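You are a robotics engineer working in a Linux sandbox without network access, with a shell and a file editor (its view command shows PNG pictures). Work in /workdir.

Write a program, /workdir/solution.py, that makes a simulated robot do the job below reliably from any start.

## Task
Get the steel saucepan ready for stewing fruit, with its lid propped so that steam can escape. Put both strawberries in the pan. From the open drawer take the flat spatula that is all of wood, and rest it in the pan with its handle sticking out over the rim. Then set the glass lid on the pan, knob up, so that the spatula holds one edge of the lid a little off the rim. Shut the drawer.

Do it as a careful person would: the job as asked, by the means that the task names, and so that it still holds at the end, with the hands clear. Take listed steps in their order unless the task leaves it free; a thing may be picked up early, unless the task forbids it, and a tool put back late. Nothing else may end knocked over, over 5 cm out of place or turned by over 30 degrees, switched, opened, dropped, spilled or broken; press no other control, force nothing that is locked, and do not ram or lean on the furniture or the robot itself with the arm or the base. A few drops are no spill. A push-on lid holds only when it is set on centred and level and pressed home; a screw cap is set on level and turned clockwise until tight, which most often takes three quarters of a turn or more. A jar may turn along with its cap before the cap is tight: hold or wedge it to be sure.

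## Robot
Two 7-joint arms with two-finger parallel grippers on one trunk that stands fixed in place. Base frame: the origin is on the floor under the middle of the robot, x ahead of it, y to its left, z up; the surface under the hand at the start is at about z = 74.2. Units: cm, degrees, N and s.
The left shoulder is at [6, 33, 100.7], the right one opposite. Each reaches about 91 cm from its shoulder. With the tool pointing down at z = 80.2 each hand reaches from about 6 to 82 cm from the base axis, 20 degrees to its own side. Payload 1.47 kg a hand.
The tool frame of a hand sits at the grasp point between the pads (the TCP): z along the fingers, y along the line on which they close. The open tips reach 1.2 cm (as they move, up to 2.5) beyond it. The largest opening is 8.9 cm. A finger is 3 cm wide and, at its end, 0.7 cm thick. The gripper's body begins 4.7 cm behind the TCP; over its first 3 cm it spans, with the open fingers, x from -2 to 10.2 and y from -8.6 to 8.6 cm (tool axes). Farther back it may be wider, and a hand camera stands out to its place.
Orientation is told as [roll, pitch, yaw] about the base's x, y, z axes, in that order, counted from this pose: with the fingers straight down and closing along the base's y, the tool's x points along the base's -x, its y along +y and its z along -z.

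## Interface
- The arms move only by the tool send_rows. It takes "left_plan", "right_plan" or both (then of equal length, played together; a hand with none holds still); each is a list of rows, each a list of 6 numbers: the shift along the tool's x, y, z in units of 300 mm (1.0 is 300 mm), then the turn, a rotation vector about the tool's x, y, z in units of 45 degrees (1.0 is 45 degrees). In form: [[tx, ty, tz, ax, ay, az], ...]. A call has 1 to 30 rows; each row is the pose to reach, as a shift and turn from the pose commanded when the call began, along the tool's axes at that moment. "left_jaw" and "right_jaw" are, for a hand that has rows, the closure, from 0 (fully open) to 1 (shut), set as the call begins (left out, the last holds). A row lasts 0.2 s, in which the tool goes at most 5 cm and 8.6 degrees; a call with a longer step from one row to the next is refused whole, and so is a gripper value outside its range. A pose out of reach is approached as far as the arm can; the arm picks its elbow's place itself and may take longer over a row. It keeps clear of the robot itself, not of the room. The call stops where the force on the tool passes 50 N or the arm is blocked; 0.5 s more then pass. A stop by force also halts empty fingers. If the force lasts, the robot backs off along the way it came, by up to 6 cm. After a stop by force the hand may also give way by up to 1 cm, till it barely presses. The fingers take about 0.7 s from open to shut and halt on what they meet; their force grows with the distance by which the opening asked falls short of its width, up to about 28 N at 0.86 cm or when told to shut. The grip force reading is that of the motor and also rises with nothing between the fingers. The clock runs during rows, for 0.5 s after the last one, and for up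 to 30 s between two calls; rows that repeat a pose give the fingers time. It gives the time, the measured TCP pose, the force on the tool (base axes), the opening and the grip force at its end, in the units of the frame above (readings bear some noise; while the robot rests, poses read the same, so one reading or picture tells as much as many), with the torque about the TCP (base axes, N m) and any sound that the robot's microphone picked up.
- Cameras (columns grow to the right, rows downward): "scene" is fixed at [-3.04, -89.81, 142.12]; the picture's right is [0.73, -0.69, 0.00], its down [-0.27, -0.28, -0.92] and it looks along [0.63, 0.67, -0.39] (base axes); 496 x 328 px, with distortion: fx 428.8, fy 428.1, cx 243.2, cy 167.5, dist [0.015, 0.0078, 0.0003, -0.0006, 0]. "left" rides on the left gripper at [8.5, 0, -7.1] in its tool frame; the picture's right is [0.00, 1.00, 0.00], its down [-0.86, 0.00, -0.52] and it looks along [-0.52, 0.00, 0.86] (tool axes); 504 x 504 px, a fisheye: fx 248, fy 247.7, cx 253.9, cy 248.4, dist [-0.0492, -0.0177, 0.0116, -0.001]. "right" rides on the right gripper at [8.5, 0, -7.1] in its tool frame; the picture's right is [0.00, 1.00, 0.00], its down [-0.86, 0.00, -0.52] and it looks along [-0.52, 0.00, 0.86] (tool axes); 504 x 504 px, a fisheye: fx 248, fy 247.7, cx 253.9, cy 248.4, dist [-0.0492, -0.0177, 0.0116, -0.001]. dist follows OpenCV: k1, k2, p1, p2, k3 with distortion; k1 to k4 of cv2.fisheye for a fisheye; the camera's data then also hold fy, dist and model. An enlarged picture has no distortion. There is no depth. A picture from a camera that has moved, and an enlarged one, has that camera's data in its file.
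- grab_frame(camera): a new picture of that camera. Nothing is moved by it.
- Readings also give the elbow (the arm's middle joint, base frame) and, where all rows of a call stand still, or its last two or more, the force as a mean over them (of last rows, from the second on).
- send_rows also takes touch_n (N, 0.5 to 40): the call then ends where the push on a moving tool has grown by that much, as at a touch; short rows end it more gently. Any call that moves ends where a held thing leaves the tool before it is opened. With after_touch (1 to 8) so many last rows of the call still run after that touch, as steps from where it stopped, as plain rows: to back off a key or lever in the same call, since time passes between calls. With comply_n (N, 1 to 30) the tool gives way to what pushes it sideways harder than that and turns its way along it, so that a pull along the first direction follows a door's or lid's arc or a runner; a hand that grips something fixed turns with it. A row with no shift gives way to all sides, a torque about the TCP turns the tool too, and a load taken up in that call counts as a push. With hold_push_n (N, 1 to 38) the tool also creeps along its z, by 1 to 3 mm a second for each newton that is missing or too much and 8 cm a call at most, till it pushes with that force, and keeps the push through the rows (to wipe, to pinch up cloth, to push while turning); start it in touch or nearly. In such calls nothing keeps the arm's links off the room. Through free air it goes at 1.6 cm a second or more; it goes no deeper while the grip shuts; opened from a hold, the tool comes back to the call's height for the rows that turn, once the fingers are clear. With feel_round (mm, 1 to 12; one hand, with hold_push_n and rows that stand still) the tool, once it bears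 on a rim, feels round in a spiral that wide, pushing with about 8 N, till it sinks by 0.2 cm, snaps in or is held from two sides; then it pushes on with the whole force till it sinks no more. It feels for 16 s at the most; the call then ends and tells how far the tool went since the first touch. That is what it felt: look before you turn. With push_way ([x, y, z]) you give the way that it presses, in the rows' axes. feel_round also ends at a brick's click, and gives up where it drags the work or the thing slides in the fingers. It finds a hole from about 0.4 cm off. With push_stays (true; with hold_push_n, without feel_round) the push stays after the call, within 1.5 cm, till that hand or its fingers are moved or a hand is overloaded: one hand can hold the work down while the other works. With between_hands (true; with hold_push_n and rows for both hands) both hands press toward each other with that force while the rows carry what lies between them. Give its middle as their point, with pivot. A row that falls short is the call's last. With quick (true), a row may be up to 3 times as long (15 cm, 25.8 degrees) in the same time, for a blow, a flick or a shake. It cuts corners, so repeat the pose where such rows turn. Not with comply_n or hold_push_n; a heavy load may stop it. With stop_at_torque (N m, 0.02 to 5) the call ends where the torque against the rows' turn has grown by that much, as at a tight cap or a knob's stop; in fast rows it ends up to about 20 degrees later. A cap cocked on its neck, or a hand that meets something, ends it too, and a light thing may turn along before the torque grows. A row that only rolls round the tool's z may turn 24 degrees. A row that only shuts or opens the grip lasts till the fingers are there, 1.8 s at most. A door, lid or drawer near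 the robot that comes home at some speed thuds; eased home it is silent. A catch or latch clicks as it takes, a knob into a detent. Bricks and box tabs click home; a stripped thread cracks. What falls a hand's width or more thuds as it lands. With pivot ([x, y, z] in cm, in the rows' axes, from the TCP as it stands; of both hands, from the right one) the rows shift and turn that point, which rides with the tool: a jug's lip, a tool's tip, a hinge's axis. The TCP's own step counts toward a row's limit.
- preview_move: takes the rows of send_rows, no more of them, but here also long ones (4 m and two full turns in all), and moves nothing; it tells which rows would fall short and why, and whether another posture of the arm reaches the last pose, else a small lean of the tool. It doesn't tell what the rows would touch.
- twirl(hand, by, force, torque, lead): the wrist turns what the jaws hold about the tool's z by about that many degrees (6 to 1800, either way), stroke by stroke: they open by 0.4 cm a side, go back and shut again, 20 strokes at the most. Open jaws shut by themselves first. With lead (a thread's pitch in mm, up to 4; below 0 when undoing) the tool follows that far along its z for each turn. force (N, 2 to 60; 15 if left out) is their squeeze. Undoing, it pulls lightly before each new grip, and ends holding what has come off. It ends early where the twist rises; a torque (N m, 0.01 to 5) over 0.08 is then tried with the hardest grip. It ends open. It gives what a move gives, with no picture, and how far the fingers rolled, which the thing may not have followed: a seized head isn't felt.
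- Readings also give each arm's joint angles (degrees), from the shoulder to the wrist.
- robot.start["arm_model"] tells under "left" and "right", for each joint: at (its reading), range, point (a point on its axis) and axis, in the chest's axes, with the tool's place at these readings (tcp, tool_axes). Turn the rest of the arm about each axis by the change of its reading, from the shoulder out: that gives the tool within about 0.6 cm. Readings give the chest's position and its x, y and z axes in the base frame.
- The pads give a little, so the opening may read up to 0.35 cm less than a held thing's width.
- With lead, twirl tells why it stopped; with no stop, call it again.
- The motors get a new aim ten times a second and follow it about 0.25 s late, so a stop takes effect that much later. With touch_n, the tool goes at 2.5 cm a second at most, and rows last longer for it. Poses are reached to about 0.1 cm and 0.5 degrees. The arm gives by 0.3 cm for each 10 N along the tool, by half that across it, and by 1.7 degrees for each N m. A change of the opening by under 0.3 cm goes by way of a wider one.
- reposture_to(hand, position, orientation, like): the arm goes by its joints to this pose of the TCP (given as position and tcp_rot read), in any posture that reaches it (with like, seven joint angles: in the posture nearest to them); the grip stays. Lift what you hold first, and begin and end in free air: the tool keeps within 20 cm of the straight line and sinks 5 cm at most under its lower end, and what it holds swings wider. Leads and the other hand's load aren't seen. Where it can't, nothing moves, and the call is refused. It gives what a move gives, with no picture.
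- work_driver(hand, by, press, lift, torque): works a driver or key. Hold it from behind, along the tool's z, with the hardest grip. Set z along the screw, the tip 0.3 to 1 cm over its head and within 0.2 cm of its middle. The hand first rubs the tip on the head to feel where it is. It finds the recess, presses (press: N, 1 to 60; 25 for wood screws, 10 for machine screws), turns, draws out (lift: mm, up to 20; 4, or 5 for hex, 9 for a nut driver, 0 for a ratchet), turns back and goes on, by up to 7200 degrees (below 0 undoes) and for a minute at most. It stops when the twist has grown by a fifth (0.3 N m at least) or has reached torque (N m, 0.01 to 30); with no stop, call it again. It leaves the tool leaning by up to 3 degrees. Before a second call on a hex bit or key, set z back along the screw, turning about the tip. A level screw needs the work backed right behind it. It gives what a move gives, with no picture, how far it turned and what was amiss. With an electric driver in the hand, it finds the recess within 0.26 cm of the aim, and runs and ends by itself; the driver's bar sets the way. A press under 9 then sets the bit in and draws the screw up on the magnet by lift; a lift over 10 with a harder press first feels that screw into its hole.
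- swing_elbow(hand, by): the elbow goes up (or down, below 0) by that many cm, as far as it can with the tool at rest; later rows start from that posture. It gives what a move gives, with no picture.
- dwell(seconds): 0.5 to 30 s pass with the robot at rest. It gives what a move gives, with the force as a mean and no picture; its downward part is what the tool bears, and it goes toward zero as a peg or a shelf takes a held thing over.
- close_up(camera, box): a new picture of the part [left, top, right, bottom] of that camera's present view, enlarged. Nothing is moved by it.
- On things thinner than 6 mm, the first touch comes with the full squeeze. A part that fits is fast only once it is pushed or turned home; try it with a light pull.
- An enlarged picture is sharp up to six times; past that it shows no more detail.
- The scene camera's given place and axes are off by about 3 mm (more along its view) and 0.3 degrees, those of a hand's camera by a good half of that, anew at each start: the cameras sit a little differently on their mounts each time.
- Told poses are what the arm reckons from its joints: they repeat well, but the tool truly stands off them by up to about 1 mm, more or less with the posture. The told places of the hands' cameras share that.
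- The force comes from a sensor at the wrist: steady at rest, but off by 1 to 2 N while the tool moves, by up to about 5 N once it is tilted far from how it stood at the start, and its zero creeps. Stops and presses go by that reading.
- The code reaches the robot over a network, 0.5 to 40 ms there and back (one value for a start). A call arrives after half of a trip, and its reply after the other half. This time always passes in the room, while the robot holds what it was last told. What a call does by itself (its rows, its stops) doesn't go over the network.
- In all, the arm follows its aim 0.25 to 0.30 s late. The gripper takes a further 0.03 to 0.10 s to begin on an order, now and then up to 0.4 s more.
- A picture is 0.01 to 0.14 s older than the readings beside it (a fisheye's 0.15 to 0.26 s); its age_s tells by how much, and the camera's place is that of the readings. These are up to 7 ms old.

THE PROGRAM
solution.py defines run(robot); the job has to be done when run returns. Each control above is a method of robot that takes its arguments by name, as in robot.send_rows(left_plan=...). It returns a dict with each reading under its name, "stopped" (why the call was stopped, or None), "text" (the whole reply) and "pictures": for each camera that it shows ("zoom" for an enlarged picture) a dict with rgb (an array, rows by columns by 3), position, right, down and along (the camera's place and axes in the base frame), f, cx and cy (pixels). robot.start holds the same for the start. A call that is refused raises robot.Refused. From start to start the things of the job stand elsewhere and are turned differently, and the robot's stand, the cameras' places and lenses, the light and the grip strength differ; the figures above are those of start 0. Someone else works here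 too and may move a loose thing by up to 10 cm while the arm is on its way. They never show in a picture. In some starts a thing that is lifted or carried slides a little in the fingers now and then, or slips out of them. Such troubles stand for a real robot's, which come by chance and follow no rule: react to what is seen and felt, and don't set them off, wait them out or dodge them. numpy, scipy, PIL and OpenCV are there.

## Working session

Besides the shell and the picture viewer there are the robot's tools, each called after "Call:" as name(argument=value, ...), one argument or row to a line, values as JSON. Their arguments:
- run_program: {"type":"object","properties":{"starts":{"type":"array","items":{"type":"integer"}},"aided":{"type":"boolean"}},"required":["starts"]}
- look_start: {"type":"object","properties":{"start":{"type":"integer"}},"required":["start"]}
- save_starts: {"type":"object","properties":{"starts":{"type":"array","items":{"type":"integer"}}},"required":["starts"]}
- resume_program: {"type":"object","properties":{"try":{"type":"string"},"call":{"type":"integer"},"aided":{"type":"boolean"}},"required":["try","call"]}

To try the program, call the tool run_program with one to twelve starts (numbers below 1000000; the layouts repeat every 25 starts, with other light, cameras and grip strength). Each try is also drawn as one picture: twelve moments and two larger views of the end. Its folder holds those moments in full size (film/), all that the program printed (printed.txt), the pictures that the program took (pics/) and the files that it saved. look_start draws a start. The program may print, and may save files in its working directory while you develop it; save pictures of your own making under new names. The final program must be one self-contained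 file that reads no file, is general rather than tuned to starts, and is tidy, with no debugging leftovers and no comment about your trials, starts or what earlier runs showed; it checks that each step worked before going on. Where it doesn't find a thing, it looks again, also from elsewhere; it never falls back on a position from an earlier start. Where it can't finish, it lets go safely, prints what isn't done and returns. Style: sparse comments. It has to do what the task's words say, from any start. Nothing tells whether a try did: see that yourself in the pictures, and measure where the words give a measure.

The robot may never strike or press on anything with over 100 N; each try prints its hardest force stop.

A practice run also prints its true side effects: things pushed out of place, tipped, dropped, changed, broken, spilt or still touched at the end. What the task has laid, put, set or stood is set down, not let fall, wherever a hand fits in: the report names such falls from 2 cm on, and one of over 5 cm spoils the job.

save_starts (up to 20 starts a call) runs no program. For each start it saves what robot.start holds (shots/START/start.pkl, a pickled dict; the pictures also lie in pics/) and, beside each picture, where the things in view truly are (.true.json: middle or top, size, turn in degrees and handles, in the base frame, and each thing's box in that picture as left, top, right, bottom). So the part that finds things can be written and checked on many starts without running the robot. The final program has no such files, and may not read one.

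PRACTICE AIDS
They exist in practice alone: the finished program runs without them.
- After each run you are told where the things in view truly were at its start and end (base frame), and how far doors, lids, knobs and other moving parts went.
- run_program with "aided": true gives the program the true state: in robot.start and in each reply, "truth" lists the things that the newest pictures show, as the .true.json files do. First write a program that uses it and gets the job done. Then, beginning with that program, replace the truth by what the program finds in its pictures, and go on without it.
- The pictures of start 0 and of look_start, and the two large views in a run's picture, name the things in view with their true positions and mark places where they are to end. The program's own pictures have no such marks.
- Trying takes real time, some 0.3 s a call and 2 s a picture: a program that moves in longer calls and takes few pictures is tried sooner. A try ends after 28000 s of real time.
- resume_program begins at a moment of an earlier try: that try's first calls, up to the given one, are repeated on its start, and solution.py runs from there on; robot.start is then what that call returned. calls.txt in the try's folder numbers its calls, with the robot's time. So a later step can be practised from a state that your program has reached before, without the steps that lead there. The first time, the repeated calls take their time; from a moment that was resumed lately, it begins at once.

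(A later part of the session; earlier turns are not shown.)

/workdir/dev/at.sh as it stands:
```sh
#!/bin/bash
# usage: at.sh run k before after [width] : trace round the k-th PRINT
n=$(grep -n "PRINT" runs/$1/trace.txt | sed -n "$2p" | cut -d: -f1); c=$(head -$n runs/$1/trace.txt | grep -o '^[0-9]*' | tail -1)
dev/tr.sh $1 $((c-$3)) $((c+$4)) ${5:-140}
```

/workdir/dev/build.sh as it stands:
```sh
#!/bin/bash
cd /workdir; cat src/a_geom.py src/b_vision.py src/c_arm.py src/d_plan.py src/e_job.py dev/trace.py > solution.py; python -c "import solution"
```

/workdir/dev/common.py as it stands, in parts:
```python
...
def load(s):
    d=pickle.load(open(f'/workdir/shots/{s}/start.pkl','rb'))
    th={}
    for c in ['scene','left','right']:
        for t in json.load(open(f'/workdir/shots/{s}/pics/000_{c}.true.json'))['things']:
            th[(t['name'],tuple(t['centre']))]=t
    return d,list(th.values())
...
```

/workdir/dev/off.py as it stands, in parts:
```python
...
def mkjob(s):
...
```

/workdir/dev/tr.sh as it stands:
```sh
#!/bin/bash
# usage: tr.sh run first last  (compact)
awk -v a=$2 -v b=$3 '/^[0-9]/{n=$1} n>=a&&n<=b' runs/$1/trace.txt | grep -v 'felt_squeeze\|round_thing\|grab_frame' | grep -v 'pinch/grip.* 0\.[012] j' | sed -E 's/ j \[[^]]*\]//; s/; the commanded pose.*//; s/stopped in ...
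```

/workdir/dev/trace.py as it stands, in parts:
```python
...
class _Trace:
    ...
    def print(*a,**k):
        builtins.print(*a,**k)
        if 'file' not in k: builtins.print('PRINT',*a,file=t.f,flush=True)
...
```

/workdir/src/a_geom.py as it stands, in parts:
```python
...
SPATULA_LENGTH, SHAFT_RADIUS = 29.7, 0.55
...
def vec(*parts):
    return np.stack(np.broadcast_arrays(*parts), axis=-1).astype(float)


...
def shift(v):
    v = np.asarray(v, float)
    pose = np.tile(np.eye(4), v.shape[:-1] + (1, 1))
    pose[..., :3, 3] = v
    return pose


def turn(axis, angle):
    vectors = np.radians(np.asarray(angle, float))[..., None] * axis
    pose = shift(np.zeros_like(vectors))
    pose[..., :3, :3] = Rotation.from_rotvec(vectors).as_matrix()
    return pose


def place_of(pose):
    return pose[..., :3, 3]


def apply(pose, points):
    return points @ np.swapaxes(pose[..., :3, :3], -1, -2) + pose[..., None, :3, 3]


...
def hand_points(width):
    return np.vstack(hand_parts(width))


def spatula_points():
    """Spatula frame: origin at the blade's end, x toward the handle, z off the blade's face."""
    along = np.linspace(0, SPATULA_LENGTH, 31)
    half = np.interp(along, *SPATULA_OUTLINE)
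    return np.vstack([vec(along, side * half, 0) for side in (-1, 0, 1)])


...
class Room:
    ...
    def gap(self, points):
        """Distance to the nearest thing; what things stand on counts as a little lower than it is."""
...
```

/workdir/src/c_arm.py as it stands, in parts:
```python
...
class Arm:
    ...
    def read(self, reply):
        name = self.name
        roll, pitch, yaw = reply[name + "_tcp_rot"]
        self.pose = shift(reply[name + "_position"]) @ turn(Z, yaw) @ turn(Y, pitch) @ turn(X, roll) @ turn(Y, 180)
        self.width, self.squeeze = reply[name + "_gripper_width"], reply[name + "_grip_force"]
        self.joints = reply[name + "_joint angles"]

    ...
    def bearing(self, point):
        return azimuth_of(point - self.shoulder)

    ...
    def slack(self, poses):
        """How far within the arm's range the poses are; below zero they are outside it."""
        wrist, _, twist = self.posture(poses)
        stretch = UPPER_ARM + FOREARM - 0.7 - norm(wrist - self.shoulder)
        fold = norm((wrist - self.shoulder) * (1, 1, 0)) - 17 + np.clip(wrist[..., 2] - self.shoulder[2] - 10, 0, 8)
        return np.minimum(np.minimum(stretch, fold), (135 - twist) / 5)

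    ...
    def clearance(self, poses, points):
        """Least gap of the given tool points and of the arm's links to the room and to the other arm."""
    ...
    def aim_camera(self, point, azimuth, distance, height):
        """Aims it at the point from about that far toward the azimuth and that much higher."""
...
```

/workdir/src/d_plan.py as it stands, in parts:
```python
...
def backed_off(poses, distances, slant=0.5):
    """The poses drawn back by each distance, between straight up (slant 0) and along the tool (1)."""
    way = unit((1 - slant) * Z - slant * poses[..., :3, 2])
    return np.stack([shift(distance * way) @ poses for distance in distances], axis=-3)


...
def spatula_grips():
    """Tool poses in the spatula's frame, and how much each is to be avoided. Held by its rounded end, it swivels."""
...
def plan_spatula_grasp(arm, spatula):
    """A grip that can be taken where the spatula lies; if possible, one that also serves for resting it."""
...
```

View /workdir/v/ends.png

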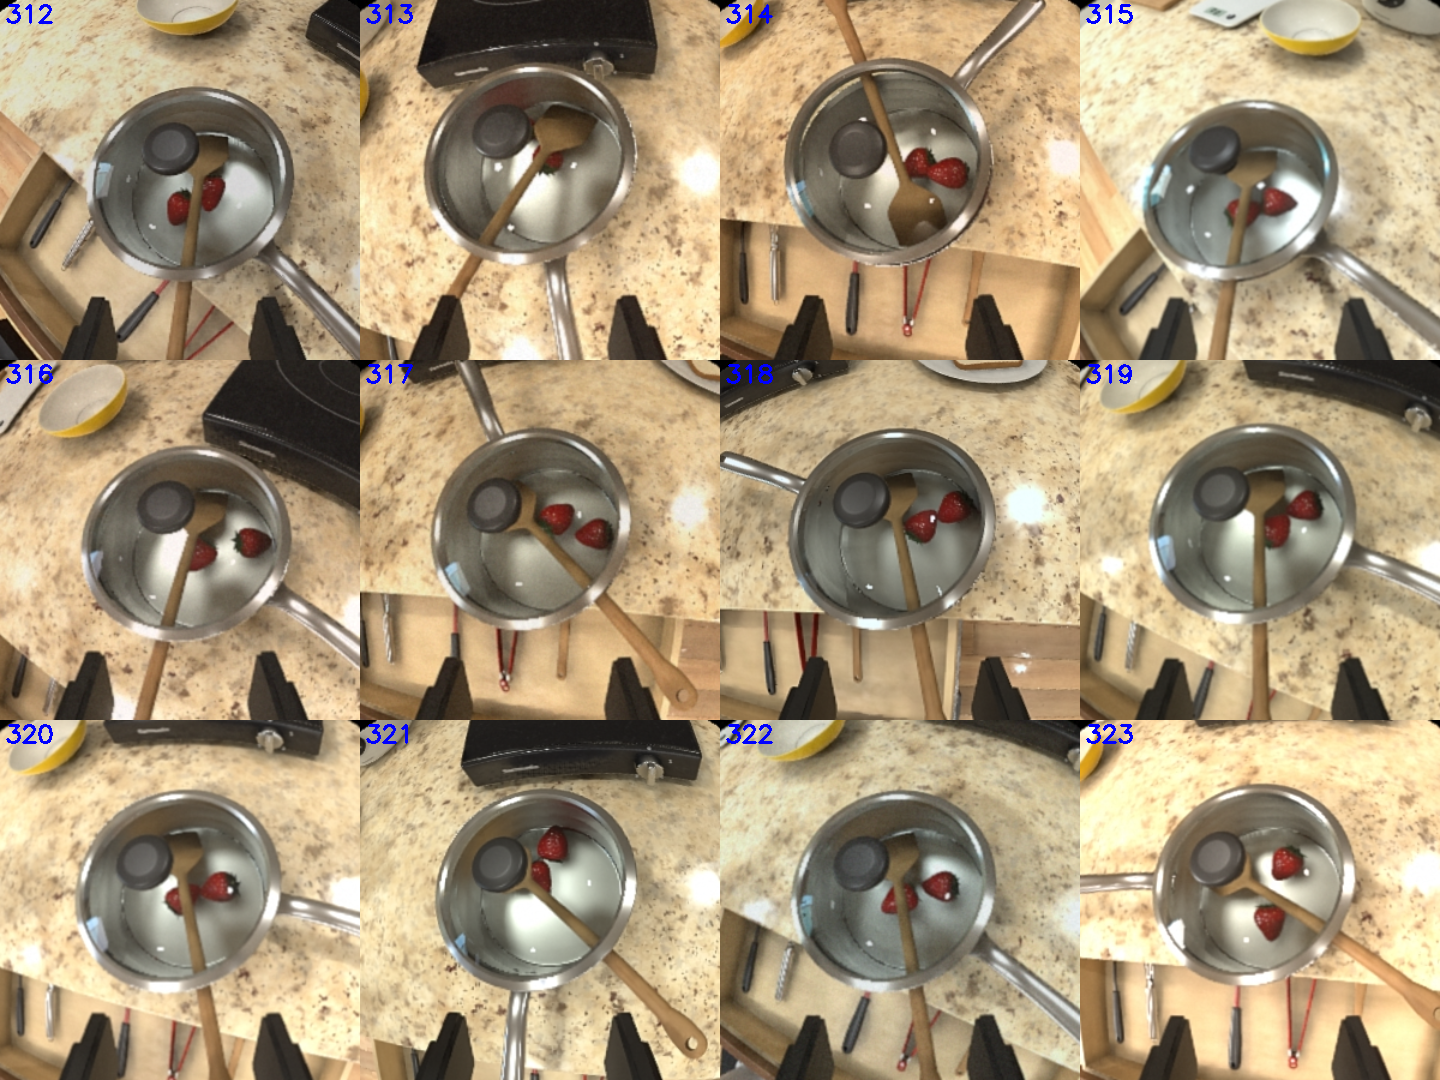

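View /workdir/v/b313.png

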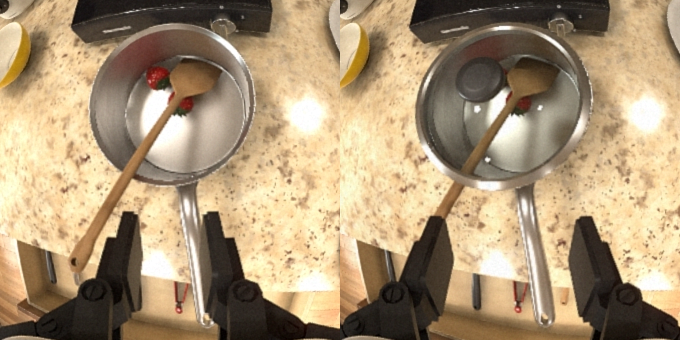

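Call:
run_program(
  starts=[324,329,334,337,338,339,340,341,343,346,348,365],
)

```text
start 324: the program ran to its end; ended at 350 s after 257 calls; force stops 0; side effects: none; picture: runs/058_start324/film.png
truly, at the start (base frame, cm): strawberry middle [69.1, 30.5, 92.6], turned -20.0 degrees; saucepan middle [67.3, 3.3, 95.9], turned -148.0 degrees; strawberry middle [80.5, 36.2, 92.3], turned 74.0 degrees; wooden spatula middle [49.5, -15.1, 74.8], turned -5.0 degrees; centre top drawer middle [45.7, 14.3, 76.5], slid to 30.0 (shut 0.0, open 46.0); saucepan lid middle [66.3, -47.9, 93.9], turned -94.0 degrees
truly, at the end (base frame, cm): strawberry middle [76.0, 5.7, 92.6], turned -38.0 degrees; saucepan middle [67.3, 3.3, 95.9], turned -148.0 degrees; wooden spatula middle [71.9, 3.2, 99.0], turned 60.0 degrees; centre top drawer middle [75.7, 14.3, 76.5], slid to -0.0 (shut 0.0, open 46.0); saucepan lid middle [74.6, 8.1, 103.3], turned -49.0 degrees
truly, parts that move: centre top drawer slides from 0 (shut) to 460 (open) mm: 300 at the start, -0 to 300 on the way, -0 at the end; portable cooktop heat dial turns from 210 (shut) to 0 (open) degrees: 210 at the start, 210 to 210 on the way, 210 at the end; blender speed dial turns from 0 (shut) to 120 (open) degrees: 0 at the start, 0 to 0 on the way, 0 at the end; kitchen scale tare button slides from 0 (shut) to 2 (open) mm: -0 at the start, -0 to -0 on the way, -0 at the end; pepper mill head turns from 0 (shut) to 360 (open) degrees: 0 at the start, 0 to 0 on the way, 0 at the end; toaster browning dial turns from 0 (shut) to 250 (open) degrees: 100 at the start, 100 to 100 on the way, 100 at the end; wide top drawer slides from 0 (shut) to 460 (open) mm: 0 at the start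, 0 to 0 on the way, 0 at the end; toaster cancel button slides from 0 (shut) to 2 (open) mm: -0 at the start, -0 to -0 on the way, -0 at the end
Done.

start 329: the program ran to its end; ended at 391 s after 290 calls; force stops 0; side effects: none; picture: runs/058_start329/film.png
truly, at the start (base frame, cm): strawberry middle [75.0, 27.3, 92.6], turned 21.0 degrees; saucepan middle [68.0, -3.1, 95.9], turned -90.0 degrees; strawberry middle [59.5, 59.7, 92.3], turned -3.0 degrees; wooden spatula middle [53.3, -34.5, 74.8], turned 3.0 degrees; centre top drawer middle [45.7, -5.7, 76.5], slid to 30.0 (shut 0.0, open 46.0); saucepan lid middle [65.7, -43.4, 93.9], turned 60.0 degrees
truly, at the end (base frame, cm): strawberry middle [69.6, 3.4, 93.0], turned -58.0 degrees; saucepan middle [68.0, -3.1, 95.9], turned -90.0 degrees; strawberry middle [66.6, 6.0, 92.8], turned -23.0 degrees; wooden spatula middle [63.5, 2.8, 99.0], turned 29.0 degrees; centre top drawer middle [75.7, -5.7, 76.5], slid to -0.0 (shut 0.0, open 46.0); saucepan lid middle [68.3, 5.5, 103.3], turned 98.0 degrees
truly, parts that move: centre top drawer slides from 0 (shut) to 460 (open) mm: 300 at the start, -0 to 300 on the way, -0 at the end; kitchen scale tare button slides from 0 (shut) to 2 (open) mm: -0 at the start, -0 to -0 on the way, -0 at the end; left top drawer slides from 0 (shut) to 460 (open) mm: 0 at the start, 0 to 0 on the way, 0 at the end; portable cooktop heat dial turns from 210 (shut) to 0 (open) degrees: 210 at the start, 210 to 210 on the way, 210 at the end; blender speed dial turns from 0 (shut) to 120 (open) degrees: 0 at the start, 0 to 0 on the way, 0 at the end; dial turns from 0 (shut) to 355 (open) degrees: 0 at the start, 0 to 0 on the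 way, 0 at the end; middle drawer slides from 0 (shut) to 460 (open) mm: 0 at the start, 0 to 0 on the way, 0 at the end; toaster cancel button slides from 0 (shut) to 2 (open) mm: -0 at the start, -0 to -0 on the way, -0 at the end
rest_spatula: the right hand lost what it held
Done.

start 334: the program ran to its end; ended at 502 s after 376 calls; force stops 0; side effects: none; picture: runs/058_start334/film.png
truly, at the start (base frame, cm): strawberry middle [65.6, 11.5, 92.6], turned -71.0 degrees; saucepan middle [82.0, -0.9, 95.9], turned 86.0 degrees; strawberry middle [72.0, 34.7, 92.3], turned -158.0 degrees; wooden spatula middle [59.0, -22.0, 74.8], turned 0.0 degrees; centre top drawer middle [55.7, 4.3, 76.5], slid to 30.0 (shut 0.0, open 46.0); saucepan lid middle [78.5, -35.3, 93.9], turned 151.0 degrees
truly, at the end (base frame, cm): strawberry middle [86.6, -6.2, 92.6], turned -129.0 degrees; saucepan middle [82.0, -0.9, 95.9], turned 86.0 degrees; strawberry middle [84.2, -8.7, 92.8], turned -171.0 degrees; wooden spatula middle [76.6, -7.4, 99.0], turned -21.0 degrees; centre top drawer middle [85.7, 4.3, 76.5], slid to -0.0 (shut 0.0, open 46.0); saucepan lid middle [81.7, -9.3, 103.4], turned 171.0 degrees
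truly, parts that move: centre top drawer slides from 0 (shut) to 460 (open) mm: 300 at the start, -0 to 300 on the way, -0 at the end; portable cooktop heat dial turns from 210 (shut) to 0 (open) degrees: 210 at the start, 210 to 210 on the way, 210 at the end; pepper mill head turns from 0 (shut) to 360 (open) degrees: 0 at the start, 0 to 0 on the way, 0 at the end; kitchen scale tare button slides from 0 (shut) to 2 (open) mm: -0 at the start, -0 to -0 on the way, -0 at the end; wide top drawer slides from 0 (shut) to 460 (open) mm: 0 at the start, 0 to 0 on the way, 0 at the end; toaster browning dial turns from 0 (shut) to 250 (open) degrees: 100 at the start, 100 to 100 on the way, 100 at the end; toaster cancel button slides from 0 (shut) to 2 (open) mm: -0 at the start, -0 to -0 on the way, -0 at the end
rest_spatula: the right hand lost what it held
Done.

start 337: the program ran to its end; ended at 355 s after 266 calls; force stops 0; side effects: none; picture: runs/058_start337/film.png
truly, at the start (base frame, cm): strawberry middle [75.0, 36.9, 92.6], turned 27.0 degrees; saucepan middle [71.4, 9.1, 95.9], turned -92.0 degrees; strawberry middle [76.7, 30.4, 92.3], turned 10.0 degrees; wooden spatula middle [68.6, -14.4, 74.8], turned 0.0 degrees; centre top drawer middle [55.7, 14.3, 76.5], slid to 30.0 (shut 0.0, open 46.0); saucepan lid middle [71.9, -28.1, 93.9], turned -92.0 degrees
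truly, at the end (base frame, cm): strawberry middle [69.3, 17.3, 92.6], turned -13.0 degrees; saucepan middle [71.3, 9.0, 95.9], turned -92.0 degrees; strawberry middle [72.9, 16.1, 92.8], turned -32.0 degrees; wooden spatula middle [67.8, 14.0, 99.0], turned 40.0 degrees; centre top drawer middle [85.7, 14.3, 76.5], slid to -0.0 (shut 0.0, open 46.0); saucepan lid middle [71.3, 17.5, 103.5], turned -59.0 degrees
truly, parts that move: centre top drawer slides from 0 (shut) to 460 (open) mm: 300 at the start, 0 to 300 on the way, -0 at the end; kitchen scale tare button slides from 0 (shut) to 2 (open) mm: -0 at the start, -0 to -0 on the way, -0 at the end; blender speed dial turns from 0 (shut) to 120 (open) degrees: 0 at the start, 0 to 0 on the way, 0 at the end; portable cooktop heat dial turns from 210 (shut) to 0 (open) degrees: 210 at the start, 210 to 210 on the way, 210 at the end; middle drawer slides from 0 (shut) to 460 (open) mm: 0 at the start, 0 to 0 on the way, 0 at the end; wide top drawer slides from 0 (shut) to 460 (open) mm: 0 at the start, 0 to 0 on the way, 0 at the end; toaster cancel button slides from 0 (shut) to 2 (open) mm: -0 at the start, -0 to -0 on the way, -0 at the end; toaster browning dial turns from 0 (shut) to 250 (open) degrees: 100 at the start, 100 to 100 on the way, 100 at the end
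Done.

start 338: the program ran to its end; ended at 667 s after 523 calls; force stops 0; side effects: none; picture: runs/058_start338/film.png
truly, at the start (base frame, cm): strawberry middle [88.3, 9.3, 92.6], turned 127.0 degrees; saucepan middle [75.0, -12.6, 95.9], turned -165.0 degrees; strawberry middle [60.3, 43.9, 92.3], turned -82.0 degrees; wooden spatula middle [49.9, -30.3, 74.8], turned 5.0 degrees; centre top drawer middle [50.7, -0.7, 76.5], slid to 30.0 (shut 0.0, open 46.0); saucepan lid middle [68.0, -44.1, 93.9], turned -156.0 degrees
truly, at the end (base frame, cm): strawberry middle [81.7, -10.8, 92.6], turned -169.0 degrees; saucepan middle [75.0, -12.6, 95.9], turned -165.0 degrees; strawberry middle [87.8, -10.6, 92.8], turned 6.0 degrees; wooden spatula middle [80.4, -14.9, 98.9], turned 61.0 degrees; centre top drawer middle [80.7, -0.7, 76.5], slid to -0.0 (shut 0.0, open 46.0); saucepan lid middle [82.6, -10.3, 103.4], turned -129.0 degrees
truly, parts that move: centre top drawer slides from 0 (shut) to 460 (open) mm: 300 at the start, -0 to 300 on the way, -0 at the end; kitchen scale tare button slides from 0 (shut) to 2 (open) mm: -0 at the start, -0 to -0 on the way, -0 at the end; left top drawer slides from 0 (shut) to 460 (open) mm: 0 at the start, 0 to 0 on the way, 0 at the end; portable cooktop heat dial turns from 210 (shut) to 0 (open) degrees: 210 at the start, 210 to 210 on the way, 210 at the end; pepper mill head turns from 0 (shut) to 360 (open) degrees: 0 at the start, 0 to 0 on the way, 0 at the end; blender speed dial turns from 0 (shut) to 120 (open) degrees: 0 at the start, 0 to 0 on the way, 0 at the end; toaster cancel button slides from 0 (shut) to 2 (open) mm: -0 at the start, -0 to -0 on the way, -0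 at the end; toaster browning dial turns from 0 (shut) to 250 (open) degrees: 100 at the start, 100 to 100 on the way, 100 at the end
rest_spatula: no free way for the right arm
rest_spatula: no free way for the right arm
rest_spatula: no free way for the right arm
Done.

start 339: the program ran to its end; ended at 396 s after 301 calls; force stops 0; side effects: none; picture: runs/058_start339/film.png
truly, at the start (base frame, cm): strawberry middle [78.3, 39.8, 92.6], turned -47.0 degrees; saucepan middle [72.5, -13.9, 95.9], turned -32.0 degrees; strawberry middle [76.3, 48.1, 92.3], turned -18.0 degrees; wooden spatula middle [50.6, -26.2, 74.8], turned -178.0 degrees; centre top drawer middle [50.7, -0.7, 76.5], slid to 30.0 (shut 0.0, open 46.0); saucepan lid middle [69.2, -52.7, 93.9], turned 3.0 degrees
truly, at the end (base frame, cm): strawberry middle [65.9, -14.5, 93.2], turned -88.0 degrees; saucepan middle [72.5, -13.9, 95.9], turned -32.0 degrees; strawberry middle [66.8, -10.7, 92.8], turned -68.0 degrees; wooden spatula middle [70.3, -7.9, 99.0], turned -161.0 degrees; centre top drawer middle [80.7, -0.7, 76.5], slid to -0.0 (shut 0.0, open 46.0); saucepan lid middle [65.1, -9.6, 103.3], turned 44.0 degrees
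truly, parts that move: centre top drawer slides from 0 (shut) to 460 (open) mm: 300 at the start, -0 to 300 on the way, -0 at the end; kitchen scale tare button slides from 0 (shut) to 2 (open) mm: -0 at the start, -0 to -0 on the way, -0 at the end; blender speed dial turns from 0 (shut) to 120 (open) degrees: 0 at the start, 0 to 0 on the way, 0 at the end; portable cooktop heat dial turns from 210 (shut) to 0 (open) degrees: 210 at the start, 210 to 210 on the way, 210 at the end; dial turns from 0 (shut) to 355 (open) degrees: 0 at the start, 0 to 0 on the way, 0 at the end; wide top drawer slides from 0 (shut) to 460 (open) mm: 0 at the start, 0 to 0 on the way, 0 at the end
rest_spatula: the spatula no longer reaches the pan
rest_spatula: the right hand lost what it held
Done.

start 340: the program ran to its end; ended at 364 s after 280 calls; force stops 0; side effects: none; picture: runs/058_start340/film.png
truly, at the start (base frame, cm): strawberry middle [64.4, 59.8, 92.6], turned -118.0 degrees; saucepan middle [67.7, 21.1, 95.9], turned -79.0 degrees; strawberry middle [78.3, 47.3, 92.3], turned -152.0 degrees; wooden spatula middle [44.7, -21.3, 74.8], turned -174.0 degrees; centre top drawer middle [45.7, 9.3, 76.5], slid to 30.0 (shut 0.0, open 46.0); saucepan lid middle [68.5, -22.3, 93.9], turned -154.0 degrees
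truly, at the end (base frame, cm): saucepan middle [67.7, 21.1, 95.9], turned -79.0 degrees; strawberry middle [68.6, 27.6, 92.8], turned 142.0 degrees; wooden spatula middle [62.8, 25.4, 99.0], turned 51.0 degrees; centre top drawer middle [75.7, 9.3, 76.5], slid to -0.0 (shut 0.0, open 46.0); saucepan lid middle [66.1, 29.7, 103.3], turned -119.0 degrees
truly, parts that move: centre top drawer slides from 0 (shut) to 460 (open) mm: 300 at the start, -0 to 300 on the way, -0 at the end; kitchen scale tare button slides from 0 (shut) to 2 (open) mm: -0 at the start, -0 to -0 on the way, -0 at the end; left top drawer slides from 0 (shut) to 460 (open) mm: 0 at the start, 0 to 0 on the way, 0 at the end; blender speed dial turns from 0 (shut) to 120 (open) degrees: 0 at the start, 0 to 0 on the way, 0 at the end; portable cooktop heat dial turns from 210 (shut) to 0 (open) degrees: 210 at the start, 210 to 210 on the way, 210 at the end; dial turns from 0 (shut) to 355 (open) degrees: 0 at the start, 0 to 0 on the way, 0 at the end; wide top drawer slides from 0 (shut) to 460 (open) mm: 0 at the start, 0 to 0 on the way, 0 at the end; toaster lever slides from 0 (shut) to 76 (open) mm: -0 at the start, -0 to -0 on the way, -0 at the end
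Done.

start 341: the program ran to its end; ended at 368 s after 252 calls; force stops 0; side effects: none; picture: runs/058_start341/film.png
truly, at the start (base frame, cm): strawberry middle [70.9, 15.8, 92.6], turned 86.0 degrees; saucepan middle [80.8, -8.3, 95.9], turned -97.0 degrees; strawberry middle [74.2, 36.3, 92.3], turned 87.0 degrees; wooden spatula middle [59.8, -30.7, 74.8], turned -5.0 degrees; centre top drawer middle [50.7, -0.7, 76.5], slid to 30.0 (shut 0.0, open 46.0); saucepan lid middle [67.8, -47.8, 93.9], turned 95.0 degrees
truly, at the end (base frame, cm): strawberry middle [82.8, -0.4, 92.6], turned 147.0 degrees; saucepan middle [80.8, -8.3, 95.9], turned -97.0 degrees; strawberry middle [84.6, -3.1, 92.8], turned -23.0 degrees; wooden spatula middle [77.7, -3.1, 98.9], turned 39.0 degrees; centre top drawer middle [80.7, -0.7, 76.5], slid to -0.0 (shut 0.0, open 46.0); saucepan lid middle [81.8, 0.2, 103.4], turned 132.0 degrees
truly, parts that move: centre top drawer slides from 0 (shut) to 460 (open) mm: 300 at the start, -0 to 300.1 on the way, -0 at the end; portable cooktop heat dial turns from 210 (shut) to 0 (open) degrees: 210 at the start, 210 to 210 on the way, 210 at the end; kitchen scale tare button slides from 0 (shut) to 2 (open) mm: -0 at the start, -0 to -0 on the way, -0 at the end; blender speed dial turns from 0 (shut) to 120 (open) degrees: 0 at the start, 0 to 0 on the way, 0 at the end; wide top drawer slides from 0 (shut) to 460 (open) mm: 0 at the start, 0 to 0 on the way, 0 at the end; toaster cancel button slides from 0 (shut) to 2 (open) mm: -0 at the start, -0 to -0 on the way, -0 at the end; toaster browning dial turns from 0 (shut) to 250 (open) degrees: 100 at the start, 100 to 100 on the way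, 100 at the end
Done.

start 343: the program ran to its end; ended at 321 s after 244 calls; force stops 0; side effects: none; picture: runs/058_start343/film.png
truly, at the start (base frame, cm): strawberry middle [63.1, 18.0, 92.6], turned -86.0 degrees; saucepan middle [66.0, -9.4, 95.9], turned 63.0 degrees; strawberry middle [83.6, 49.5, 92.3], turned -124.0 degrees; wooden spatula middle [43.0, -13.4, 74.8], turned -11.0 degrees; centre top drawer middle [45.7, 14.3, 76.5], slid to 30.0 (shut 0.0, open 46.0); saucepan lid middle [74.3, -52.6, 93.9], turned -145.0 degrees
truly, at the end (base frame, cm): strawberry middle [65.7, -21.8, 92.6], turned -43.0 degrees; saucepan middle [66.0, -9.4, 95.9], turned 63.0 degrees; strawberry middle [62.9, -19.2, 92.9], turned 129.0 degrees; wooden spatula middle [57.0, -18.2, 99.0], turned 22.0 degrees; centre top drawer middle [75.7, 14.3, 76.5], slid to -0.0 (shut 0.0, open 46.0); saucepan lid middle [62.5, -16.5, 103.3], turned -113.0 degrees
truly, parts that move: centre top drawer slides from 0 (shut) to 460 (open) mm: 300 at the start, -0 to 300 on the way, -0 at the end; portable cooktop heat dial turns from 210 (shut) to 0 (open) degrees: 210 at the start, 210 to 210 on the way, 210 at the end; toaster cancel button slides from 0 (shut) to 2 (open) mm: -0 at the start, -0 to -0 on the way, -0 at the end; kitchen scale tare button slides from 0 (shut) to 2 (open) mm: -0 at the start, -0 to -0 on the way, -0 at the end; blender speed dial turns from 0 (shut) to 120 (open) degrees: 0 at the start, 0 to 0 on the way, 0 at the end; dial turns from 0 (shut) to 355 (open) degrees: 0 at the start, 0 to 0 on the way, 0 at the end; toaster browning dial turns from 0 (shut) to 250 (open) degrees: 100 at the start, 100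 to 100 on the way, 100 at the end; wide top drawer slides from 0 (shut) to 460 (open) mm: 0 at the start, 0 to 0 on the way, 0 at the end
rest_spatula: no way out of the drawer
Done.

start 346: the program ran to its end; ended at 471 s after 358 calls; force stops 0; side effects: none; picture: runs/058_start346/film.png
truly, at the start (base frame, cm): strawberry middle [85.6, 41.3, 92.6], turned -162.0 degrees; saucepan middle [71.4, -13.0, 95.9], turned 175.0 degrees; strawberry middle [82.5, 17.3, 92.3], turned -50.0 degrees; wooden spatula middle [50.0, -37.3, 74.8], turned 4.0 degrees; centre top drawer middle [50.7, -10.7, 76.5], slid to 30.0 (shut 0.0, open 46.0); saucepan lid middle [69.1, -43.8, 93.9], turned 130.0 degrees
truly, at the end (base frame, cm): strawberry middle [83.7, -15.2, 93.4], turned 137.0 degrees; saucepan middle [71.4, -13.0, 95.9], turned 175.0 degrees; strawberry middle [80.6, -13.1, 92.8], turned 27.0 degrees; wooden spatula middle [77.1, -18.1, 99.0], turned 62.0 degrees; centre top drawer middle [80.7, -10.7, 76.5], slid to -0.0 (shut 0.0, open 46.0); saucepan lid middle [80.0, -13.4, 103.3], turned 154.0 degrees
truly, parts that move: centre top drawer slides from 0 (shut) to 460 (open) mm: 300 at the start, -0 to 300 on the way, -0 at the end; kitchen scale tare button slides from 0 (shut) to 2 (open) mm: -0 at the start, -0 to -0 on the way, -0 at the end; blender speed dial turns from 0 (shut) to 120 (open) degrees: 0 at the start, 0 to 0 on the way, 0 at the end; dial turns from 0 (shut) to 355 (open) degrees: 0 at the start, 0 to 0 on the way, 0 at the end; portable cooktop heat dial turns from 210 (shut) to 0 (open) degrees: 210 at the start, 210 to 210 on the way, 210 at the end; left top drawer slides from 0 (shut)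 to 460 (open) mm: 0 at the start, 0 to 0 on the way, 0 at the end; pepper mill head turns from 0 (shut) to 360 (open) degrees: 0 at the start, 0 to 0 on the way, 0 at the end; toaster cancel button slides from 0 (shut) to 2 (open) mm: -0 at the start, -0 to -0 on the way, -0 at the end
Done.

start 348: the program ran to its end; ended at 461 s after 346 calls; force stops 0; side effects: none; picture: runs/058_start348/film.png
truly, at the start (base frame, cm): strawberry middle [72.9, 41.9, 92.6], turned -23.0 degrees; saucepan middle [72.6, -2.8, 95.9], turned 87.0 degrees; strawberry middle [81.1, 48.9, 92.3], turned -57.0 degrees; wooden spatula middle [58.6, -34.6, 74.8], turned -173.0 degrees; centre top drawer middle [55.7, -5.7, 76.5], slid to 30.0 (shut 0.0, open 46.0); saucepan lid middle [80.6, -54.4, 93.9], turned -78.0 degrees
truly, at the end (base frame, cm): strawberry middle [75.3, -13.0, 92.6], turned -43.0 degrees; saucepan middle [72.6, -2.8, 95.9], turned 87.0 degrees; strawberry middle [68.6, -12.7, 92.8], turned 14.0 degrees; wooden spatula middle [69.8, -15.7, 99.0], turned 61.0 degrees; centre top drawer middle [85.7, -5.7, 76.5], slid to -0.0 (shut 0.0, open 46.0); saucepan lid middle [72.5, -10.9, 103.3], turned -44.0 degrees
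truly, parts that move: centre top drawer slides from 0 (shut) to 460 (open) mm: 300 at the start, -0 to 300 on the way, -0 at the end; kitchen scale tare button slides from 0 (shut) to 2 (open) mm: -0 at the start, -0 to -0 on the way, -0 at the end; left top drawer slides from 0 (shut) to 460 (open) mm: 0 at the start, 0 to 0 on the way, 0 at the end; portable cooktop heat dial turns from 210 (shut) to 0 (open) degrees: 210 at the start, 210 to 210 on the way, 210 at the end; middle drawer slides from 0 (shut) to 460 (open) mm: 0 at the start, 0 to 0 on the way, 0 at the end; blender speed dial turns from 0 (shut) to 120 (open) degrees: 0 at the start, 0 to 0 on the way, 0 at the end; dial turns from 0 (shut) to 355 (open) degrees: 0 at the start, 0 to 0 on the way, 0 at the end; toaster lever slides from 0 (shut) to 76 (open) mm: -0 at the start, -0 to -0 on the way, -0 at the end
rest_spatula: the right hand lost what it held
Done.

start 365: the program ran to its end; ended at 385 s after 288 calls; force stops 0; side effects: none; picture: runs/058_start365/film.png
truly, at the start (base frame, cm): strawberry middle [64.4, 59.8, 92.6], turned -118.0 degrees; saucepan middle [67.7, 21.1, 95.9], turned -79.0 degrees; strawberry middle [78.3, 47.3, 92.3], turned -152.0 degrees; wooden spatula middle [44.7, -21.3, 74.8], turned -174.0 degrees; centre top drawer middle [45.7, 9.3, 76.5], slid to 30.0 (shut 0.0, open 46.0); saucepan lid middle [68.5, -22.3, 93.9], turned -154.0 degrees
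truly, at the end (base frame, cm): saucepan middle [67.7, 21.1, 95.9], turned -79.0 degrees; strawberry middle [68.9, 27.3, 92.8], turned 141.0 degrees; wooden spatula middle [63.3, 25.0, 99.0], turned 59.0 degrees; centre top drawer middle [75.7, 9.3, 76.5], slid to -0.0 (shut 0.0, open 46.0); saucepan lid middle [66.0, 29.7, 103.4], turned -122.0 degrees
truly, parts that move: centre top drawer slides from 0 (shut) to 460 (open) mm: 300 at the start, -0 to 300 on the way, -0 at the end; kitchen scale tare button slides from 0 (shut) to 2 (open) mm: -0 at the start, -0 to -0 on the way, -0 at the end; left top drawer slides from 0 (shut) to 460 (open) mm: 0 at the start, 0 to 0 on the way, 0 at the end; blender speed dial turns from 0 (shut) to 120 (open) degrees: 0 at the start, 0 to 0 on the way, 0 at the end; portable cooktop heat dial turns from 210 (shut) to 0 (open) degrees: 210 at the start, 210 to 210 on the way, 210 at the end; dial turns from 0 (shut) to 355 (open) degrees: 0 at the start, 0 to 0 on the way, 0 at the end; wide top drawer slides from 0 (shut) to 460 (open) mm: 0 at the start, 0 to 0 on the way, 0 at the end; toaster browning dial turns from 0 (shut) to 250 (open) degrees: 100 at the start, 100 to 100 on the way, 100 at the end
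rest_spatula: the right hand lost what it held
Done.
```

```bash
cd /workdir; dev/build.sh
```

```text
(no output)
```

Call:
run_program(
  starts=[338,339,343],
  aided=true,
)

```text
start 338: the program ran to its end; ended at 499 s after 388 calls; force stops 0; side effects: none; picture: runs/059_start338/film.png
truly, at the start (base frame, cm): strawberry middle [88.3, 9.3, 92.6], turned 127.0 degrees; saucepan middle [75.0, -12.6, 95.9], turned -165.0 degrees; strawberry middle [60.3, 43.9, 92.3], turned -82.0 degrees; wooden spatula middle [49.9, -30.3, 74.8], turned 5.0 degrees; centre top drawer middle [50.7, -0.7, 76.5], slid to 30.0 (shut 0.0, open 46.0); saucepan lid middle [68.0, -44.1, 93.9], turned -156.0 degrees
truly, at the end (base frame, cm): strawberry middle [83.5, -11.3, 92.7], turned -168.0 degrees; saucepan middle [75.0, -12.6, 95.9], turned -165.0 degrees; strawberry middle [87.9, -7.0, 92.8], turned -159.0 degrees; wooden spatula middle [78.2, -8.9, 99.0], turned -21.0 degrees; centre top drawer middle [80.7, -0.7, 76.5], slid to -0.0 (shut 0.0, open 46.0); saucepan lid middle [82.2, -10.4, 103.2], turned -134.0 degrees
truly, parts that move: centre top drawer slides from 0 (shut) to 460 (open) mm: 300 at the start, -0 to 300 on the way, -0 at the end; kitchen scale tare button slides from 0 (shut) to 2 (open) mm: -0 at the start, -0 to -0 on the way, -0 at the end; left top drawer slides from 0 (shut) to 460 (open) mm: 0 at the start, 0 to 0 on the way, 0 at the end; portable cooktop heat dial turns from 210 (shut) to 0 (open) degrees: 210 at the start, 210 to 210 on the way, 210 at the end; pepper mill head turns from 0 (shut) to 360 (open) degrees: 0 at the start, 0 to 0 on the way, 0 at the end; blender speed dial turns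 from 0 (shut) to 120 (open) degrees: 0 at the start, 0 to 0 on the way, 0 at the end; toaster cancel button slides from 0 (shut) to 2 (open) mm: -0 at the start, -0 to -0 on the way, -0 at the end; toaster browning dial turns from 0 (shut) to 250 (open) degrees: 100 at the start, 100 to 100 on the way, 100 at the end
Done.

start 339: the program ran to its end; ended at 297 s after 223 calls; force stops 0; side effects: none; picture: runs/059_start339/film.png
truly, at the start (base frame, cm): strawberry middle [78.3, 39.8, 92.6], turned -47.0 degrees; saucepan middle [72.5, -13.9, 95.9], turned -32.0 degrees; strawberry middle [76.3, 48.1, 92.3], turned -18.0 degrees; wooden spatula middle [50.6, -26.2, 74.8], turned -178.0 degrees; centre top drawer middle [50.7, -0.7, 76.5], slid to 30.0 (shut 0.0, open 46.0); saucepan lid middle [69.2, -52.7, 93.9], turned 3.0 degrees
truly, at the end (base frame, cm): strawberry middle [63.3, -8.4, 92.6], turned -45.0 degrees; saucepan middle [72.5, -13.9, 95.9], turned -32.0 degrees; strawberry middle [66.8, -11.2, 92.8], turned -73.0 degrees; wooden spatula middle [68.5, -5.3, 99.0], turned -129.0 degrees; centre top drawer middle [80.7, -0.7, 76.5], slid to -0.0 (shut 0.0, open 46.0); saucepan lid middle [65.5, -10.0, 103.4], turned 46.0 degrees
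truly, parts that move: centre top drawer slides from 0 (shut) to 460 (open) mm: 300 at the start, -0 to 300 on the way, -0 at the end; kitchen scale tare button slides from 0 (shut) to 2 (open) mm: -0 at the start, -0 to -0 on the way, -0 at the end; blender speed dial turns from 0 (shut) to 120 (open) degrees: 0 at the start, 0 to 0 on the way, 0 at the end; portable cooktop heat dial turns from 210 (shut) to 0 (open) degrees: 210 at the start, 210 to 210 on the way, 210 at the end; dial turns from 0 (shut) to 355 (open) degrees: 0 at the start, 0 to 0 on the way, 0 at the end; wide top drawer slides from 0 (shut) to 460 (open) mm: 0 at the start, 0 to 0 on the way, 0 at the end
Done.

start 343: the program ran to its end; ended at 537 s after 304 calls; force stops 0; side effects: none; picture: runs/059_start343/film.png
truly, at the start (base frame, cm): strawberry middle [63.1, 18.0, 92.6], turned -86.0 degrees; saucepan middle [66.0, -9.4, 95.9], turned 63.0 degrees; strawberry middle [83.6, 49.5, 92.3], turned -124.0 degrees; wooden spatula middle [43.0, -13.4, 74.8], turned -11.0 degrees; centre top drawer middle [45.7, 14.3, 76.5], slid to 30.0 (shut 0.0, open 46.0); saucepan lid middle [74.3, -52.6, 93.9], turned -145.0 degrees
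truly, at the end (base frame, cm): strawberry middle [65.7, -21.7, 92.6], turned -47.0 degrees; saucepan middle [66.0, -9.4, 95.9], turned 63.0 degrees; strawberry middle [63.0, -19.0, 92.8], turned 131.0 degrees; wooden spatula middle [57.2, -18.3, 99.0], turned 21.0 degrees; centre top drawer middle [75.7, 14.3, 76.5], slid to -0.0 (shut 0.0, open 46.0); saucepan lid middle [62.5, -16.5, 103.3], turned -112.0 degrees
truly, parts that move: centre top drawer slides from 0 (shut) to 460 (open) mm: 300 at the start, -0 to 300 on the way, -0 at the end; portable cooktop heat dial turns from 210 (shut) to 0 (open) degrees: 210 at the start, 210 to 210 on the way, 210 at the end; toaster cancel button slides from 0 (shut) to 2 (open) mm: -0 at the start, -0 to -0 on the way, -0 at the end; kitchen scale tare button slides from 0 (shut) to 2 (open) mm: -0 at the start, -0 to -0 on the way, -0 at the end; blender speed dial turns from 0 (shut) to 120 (open) degrees: 0 at the start, 0 to 0 on the way, 0 at the end; dial turns from 0 (shut) to 355 (open) degrees: 0 at the start, 0 to 0 on the way, 0 at the end; toaster browning dial turns from 0 (shut) to 250 (open) degrees: 100 at the start, 100 to 100 on the way, 100 at the end; wide top drawer slides from 0 (shut) to 460 (open) mm: 0 at the start, 0 to 0 on the way, 0 at the end
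rest_spatula: the spatula could not be gripped
Done.
```

```bash
cd /workdir; cp dev/final_v3.py solution.py; for s in 338 339 343; do echo == $s; grep -q PRINT.rest runs/059_start$s/trace.txt && dev/at.sh 059_start$s 1 7 0 170; done
```

```text
== 338
== 339
== 343
202 t358 slide_spatula/feel r [41.2,-11.4,78.8] 0,0,-90 w 0.4 0.1
203 t360 slide_spatula/feel r [41.3,-11.4,77.8] 0,0,-90 w 0.4 0.0 STOP6 touch
204 t362 take_spatula/slide_spatula r [41.3,-11.4,77.8] 0,0,-90 F [-0.7,-1.4,4.5] w 0.4 0.2
205 t364 back_off/move r [41.2,-11.4,89.6] 0,0,-90 w 0.4 0.2
207 t367 look_for_spatula/T r [36.1,-11.6,100.8] -0,11,-179 w 2.6 0.1
  SEE flat_spatula [42.9,-11.7,74.8] az173 el0 tilt0 | 0.55
PRINT rest_spatula: the spatula could not be gripped
```

```bash
cd /workdir; dev/tr.sh 059_start343 140 260 150 | grep "flat_spatula\|slide_spatula r\|PRINT\|TRUE spat\|lift_sp\|spatula/grip\|spatula_again" | head -40; grep "SEE drawer\|SEE counter" runs/059_start343/trace.txt
```

```text
  SEE flat_spatula [43.0,-13.4,74.8] az169 el0 tilt0 | 0.53
154 t214 take_spatula/slide_spatula r [41.4,-11.5,77.8] 0,-0,-90 F [-0.3,-3.9,8.4] w 0.2 1.7
  TRUE spat [43.1,-12.2,74.8] -7.0 0
  SEE flat_spatula [43.0,-12.1,74.8] az173 el0 tilt0 | 0.52
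164 t242 take_spatula/slide_spatula r [41.4,-11.4,77.8] 0,0,-89 F [0.1,-2.3,4.7] w 0.48 0.1
  TRUE spat [43.2,-11.8,74.8] -6.0 0
  SEE flat_spatula [42.9,-11.8,74.8] az173 el0 tilt0 | 0.55
174 t272 take_spatula/slide_spatula r [41.2,-11.5,77.8] -0,0,-90 F [-1.7,-1.5,5.1] w 0.28 0.2
  SEE flat_spatula [43.0,-11.7,74.8] az174 el0 tilt0 | 0.56
184 t303 take_spatula/slide_spatula r [41.4,-11.4,77.8] 0,0,-90 F [-1.0,-1.5,5.3] w 0.32 0.2
  SEE flat_spatula [43.0,-11.7,74.8] az174 el0 tilt0 | 0.55
194 t334 take_spatula/slide_spatula r [41.2,-11.5,77.8] -0,-0,-89 F [-1.5,-1.1,4.1] w 0.32 0.1
  SEE flat_spatula [42.9,-11.7,74.8] az173 el0 tilt0 | 0.54
204 t362 take_spatula/slide_spatula r [41.3,-11.4,77.8] 0,0,-90 F [-0.7,-1.4,4.5] w 0.4 0.2
  SEE flat_spatula [42.9,-11.7,74.8] az173 el0 tilt0 | 0.55
PRINT rest_spatula: the spatula could not be gripped
  SEE flat_spatula [43.0,-11.7,74.8] az173 el0 tilt0 | 0.55
220 t396 take_spatula/slide_spatula r [41.3,-11.4,77.8] -0,-0,-89 F [-0.4,-0.9,4.2] w 0.24 0.2
  SEE flat_spatula [43.1,-11.7,74.8] az173 el0 tilt0 | 0.55
230 t427 take_spatula/slide_spatula r [41.4,-11.4,77.8] 0,0,-90 F [-0.9,-1.5,5.2] w 0.0 0.7
  SEE flat_spatula [43.2,-11.7,74.8] az173 el0 tilt0 | 0.56
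  SEE spatula_again [42.9,-11.7,74.8] az174 el0 tilt0 | 0.60 0.56
  SEE spatula_again [42.3,-11.7,74.8] az174 el0 tilt0 | 0.49 0.52
245 t445 close_on_spatula/grip r [35.2,-10.9,76.8] 0,-0,174 w 1.24 27.9
246 t451 lift_spatula/move r [30.1,-11.1,104.1] 0,-20,173 w 1.24 27.9
  TRUE spat [37.0,-11.8,99.4] -6.0 20
  TRUE spat [52.0,-20.1,109.3] 20.0 7
  TRUE spat [54.1,-19.3,105.2] 22.0 5
  TRUE spat [55.5,-18.8,103.0] 22.0 19
  TRUE spat [56.8,-18.3,101.0] 22.0 28
    SEE counter_edge 53.2 | 0.50
    SEE drawer (25.1 -24.7) | 0.44 0.48
```

```bash
cd /workdir; cat > dev/c18.py <<'E'
exec(open('/workdir/dev/off.py').read())
j=mkjob(18); arm=j.right; room=j.room; print(room.edge,room.front,room.end)
j.left.aim_camera(room.pan + 9 * Z, arm.bearing(room.pan) + 90, 33, 25); print(place_of(j.left.aim))
room.edge,room.front,room.end=53.2,25.1,-24.7
for x,y,az in((43.0,-13.4,169),(43.0,-11.7,173),(43.3,-11.7,173)):
    sp=shift(vec(x,y,74.75))@turn(Z,az)@shift(-SPATULA_LENGTH/2*X)
    grips,cost=spatula_grips(); ways=backed_off(sp@grips,(0.3,2,4,7,10),0.6)
    ok=(arm.slack(ways)>0).all(axis=1); ok2=ok.copy(); ok2[ok]=(arm.clearance(ways[ok],hand_points(2.6))>0.7).all(axis=1)
    t=time.time(); g=plan_spatula_grasp(arm,sp)
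    print(x,y,ok.sum(),ok2.sum(),None if g is None else place_of(g),'gap',room.gap(apply(shift(2.5*Z)@sp,spatula_points())).min(),time.time()-t)
E
python dev/c18.py; grep -h "SEE drawer\|SEE flat_spat" runs/*_start{18,43,68,93}/trace.txt | head -12
```

```text
53.1 25.000000000000004 -24.8
[ 51.87  11.41 114.56]
43.0 -13.4 245 34 None gap 0.046512727651570884 12.364964008331299
43.0 -11.7 229 31 None gap -0.08805808923569458 10.675078392028809
43.3 -11.7 229 31 [22.5 -0.   2. ] gap 0.21194191076430258 1.2623939514160156
    SEE drawer (24.9 -24.7) | 0.43 0.36
    SEE flat_spatula [42.9, -13.1, 74.8] az170 el0 tilt0 | 0.50
    SEE flat_spatula [53.6, -4.9, 74.8] az177 el0 tilt0 | 0.67 0.59
    SEE flat_spatula [43.1, -13.6, 74.8] az169 el0 tilt0 | 0.56
    SEE flat_spatula [53.6, -5.0, 74.8] az176 el0 tilt0 | 0.65 0.56
    SEE flat_spatula [43.0, -13.4, 74.8] az169 el0 tilt0 | 0.54
    SEE flat_spatula [42.8, -13.2, 74.8] az169 el0 tilt0 | 0.60 0.60
    SEE flat_spatula [47.5, -15.2, 74.8] az170 el0 tilt0 | 0.56
    SEE flat_spatula [47.7, -15.1, 74.8] az170 el0 tilt0 | 0.64 0.64
    SEE flat_spatula [42.3, -14.4, 74.8] az-9 el0 tilt0 | 0.62 0.53
    SEE flat_spatula [47.5, -15.3, 74.8] az170 el0 tilt0 | 0.58
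    SEE flat_spatula [47.7, -15.1, 74.8] az171 el0 tilt0 | 0.68 0.62
```

```bash
cd /workdir; cat > dev/seq.py <<'E'
import sys,glob,json,re,numpy as np
d='runs/'+sys.argv[1]; a,b=int(sys.argv[2]),int(sys.argv[3])
P=sorted(glob.glob(d+'/pics/*.json')); P=[p for p in P if not p.split('/')[-1].startswith('000')]
out=''; k=0
for l in open(d+'/calls.txt'):
    w=l.split()
    if not w[0].isdigit(): continue
    n=int(w[0]); s={'send_rows':'S','dwell':'','preview_move':'p','reposture_to':'R'}.get(w[3])
    if s is None:
        j=json.load(open(P[k])); A=np.array([j['right'],j['down'],j['along']]).T@np.array([[0,1,0],[-.857,0,-.515],[-.515,0,.857]])
        t=np.array(j['position'])-A@[8.5,0,-7.1]
        s=' %d t%s %s %s az%.0f lean%.0f\n'%(n,w[1],P[k].split('/')[-1][:5],np.round(t,1),np.degrees(np.arctan2(A[1,0],A[0,0])),np.degrees(np.arccos(-A[2,2]))); k+=1
    if a<=n<=b: out+=s
print(out)
E
python -W ignore dev/seq.py 058_start338 265 480
```

```text
SSSpS 276 t333.5 313_r [ 79.2 -11.3 105.2] az17 lean30
pS 280 t337.2 318_r [ 79.6 -11.4 105.2] az17 lean30
SSSSpS 288 t347.9 326_r [ 70.5 -14.2 113.5] az16 lean30
pS 292 t352.9 330_l [ 72.3  18.8 114.2] az-54 lean61
pS 296 t356.2 335_r [ 41.3 -26.9 101.2] az0 lean12
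pSSSSSpS 306 t376.8 346_r [ 41.2 -30.2 100.8] az-0 lean12
pS 310 t380.3 350_r [ 47.  -27.3  83.8] az4 lean14
SSS 315 t387.1 355_r [ 47.9 -27.2  77.1] az5 lean14
SSpSSSSSpS 327 t414.6 368_r [ 57.5  10.1 113.6] az40 lean30
pSS 332 t418.7 374_r [58.8 11.4 99.5] az40 lean55
SSS 337 t425.5 379_r [61.6 13.8 93.8] az40 lean55
SSSpSSSpS 348 t442.0 391_r [ 72.  -15.9 114.4] az-3 lean27
 350 t443.1 393_l [ 72.2  18.8 114.1] az-54 lean61
pS 354 t445.8 397_l [ 72.6  18.8 114.1] az-54 lean61
pS 358 t449.5 401_r [ 56.4   9.2 113.6] az40 lean30
pS 362 t452.5 405_r [ 65.5   8.8 113.9] az34 lean33
pS 366 t455.6 409_r [ 55.5  22.9 113.2] az34 lean47
pSSR 372 t463.9 415_r [56.4  9.4 99.6] az40 lean55
SSS 377 t470.6 421_r [59.2 11.8 93.8] az40 lean55
SSSpSRSSSpS 390 t494.1 435_r [ 72.4 -15.7 114.4] az-3 lean27
 392 t495.1 437_l [ 72.6  18.8 114.1] az-54 lean61
 394 t496.3 439_l [ 72.6  18.8 114.1] az-54 lean61
pS 398 t499.3 443_r [ 55.5   9.  113.5] az40 lean30
pS 402 t502.4 447_r [ 64.8   8.5 113.9] az34 lean33
pS 406 t505.9 451_r [ 53.6  21.8 113.3] az35 lean40
pSSR 412 t513.8 457_r [56.1  9.7 99.6] az40 lean55
SSS 417 t521.4 463_r [59.1 12.  93.7] az40 lean55
SSSpSSSSpS 429 t542.6 475_r [ 72.3 -15.9 114.3] az-3 lean27
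 431 t543.7 477_l [ 72.5  18.8 114.1] az-54 lean61
 433 t544.9 479_l [ 72.5  18.8 114.1] az-54 lean61
pS 437 t548.0 484_r [ 55.5   8.9 113.6] az40 lean30
pS 441 t551.0 488_r [ 64.7   8.4 113.8] az33 lean33
pS 445 t554.5 492_r [ 53.6  21.7 113.4] az35 lean40
pSSR 451 t562.2 498_r [56.5  9.3 99.5] az41 lean55
SSS 456 t569.0 503_r [59.3 11.9 93.7] az41 lean55
SSpS 462 t580.6 510_r [ 70.1 -23.8 110.9] az50 lean47
 464 t581.7 512_l [ 72.5  18.8 114.1] az-54 lean61
pSS 469 t585.0 517_r [ 73.7 -25.9 107.9] az60 lean61
 471 t586.1 519_l [ 72.5  18.8 114.1] az-54 lean61
pS 475 t587.9 523_r [ 73.7 -26.  107.9] az60 lean63
 477 t588.9 525_l [ 72.5  18.8 114.1] az-54 lean61
SSS
```

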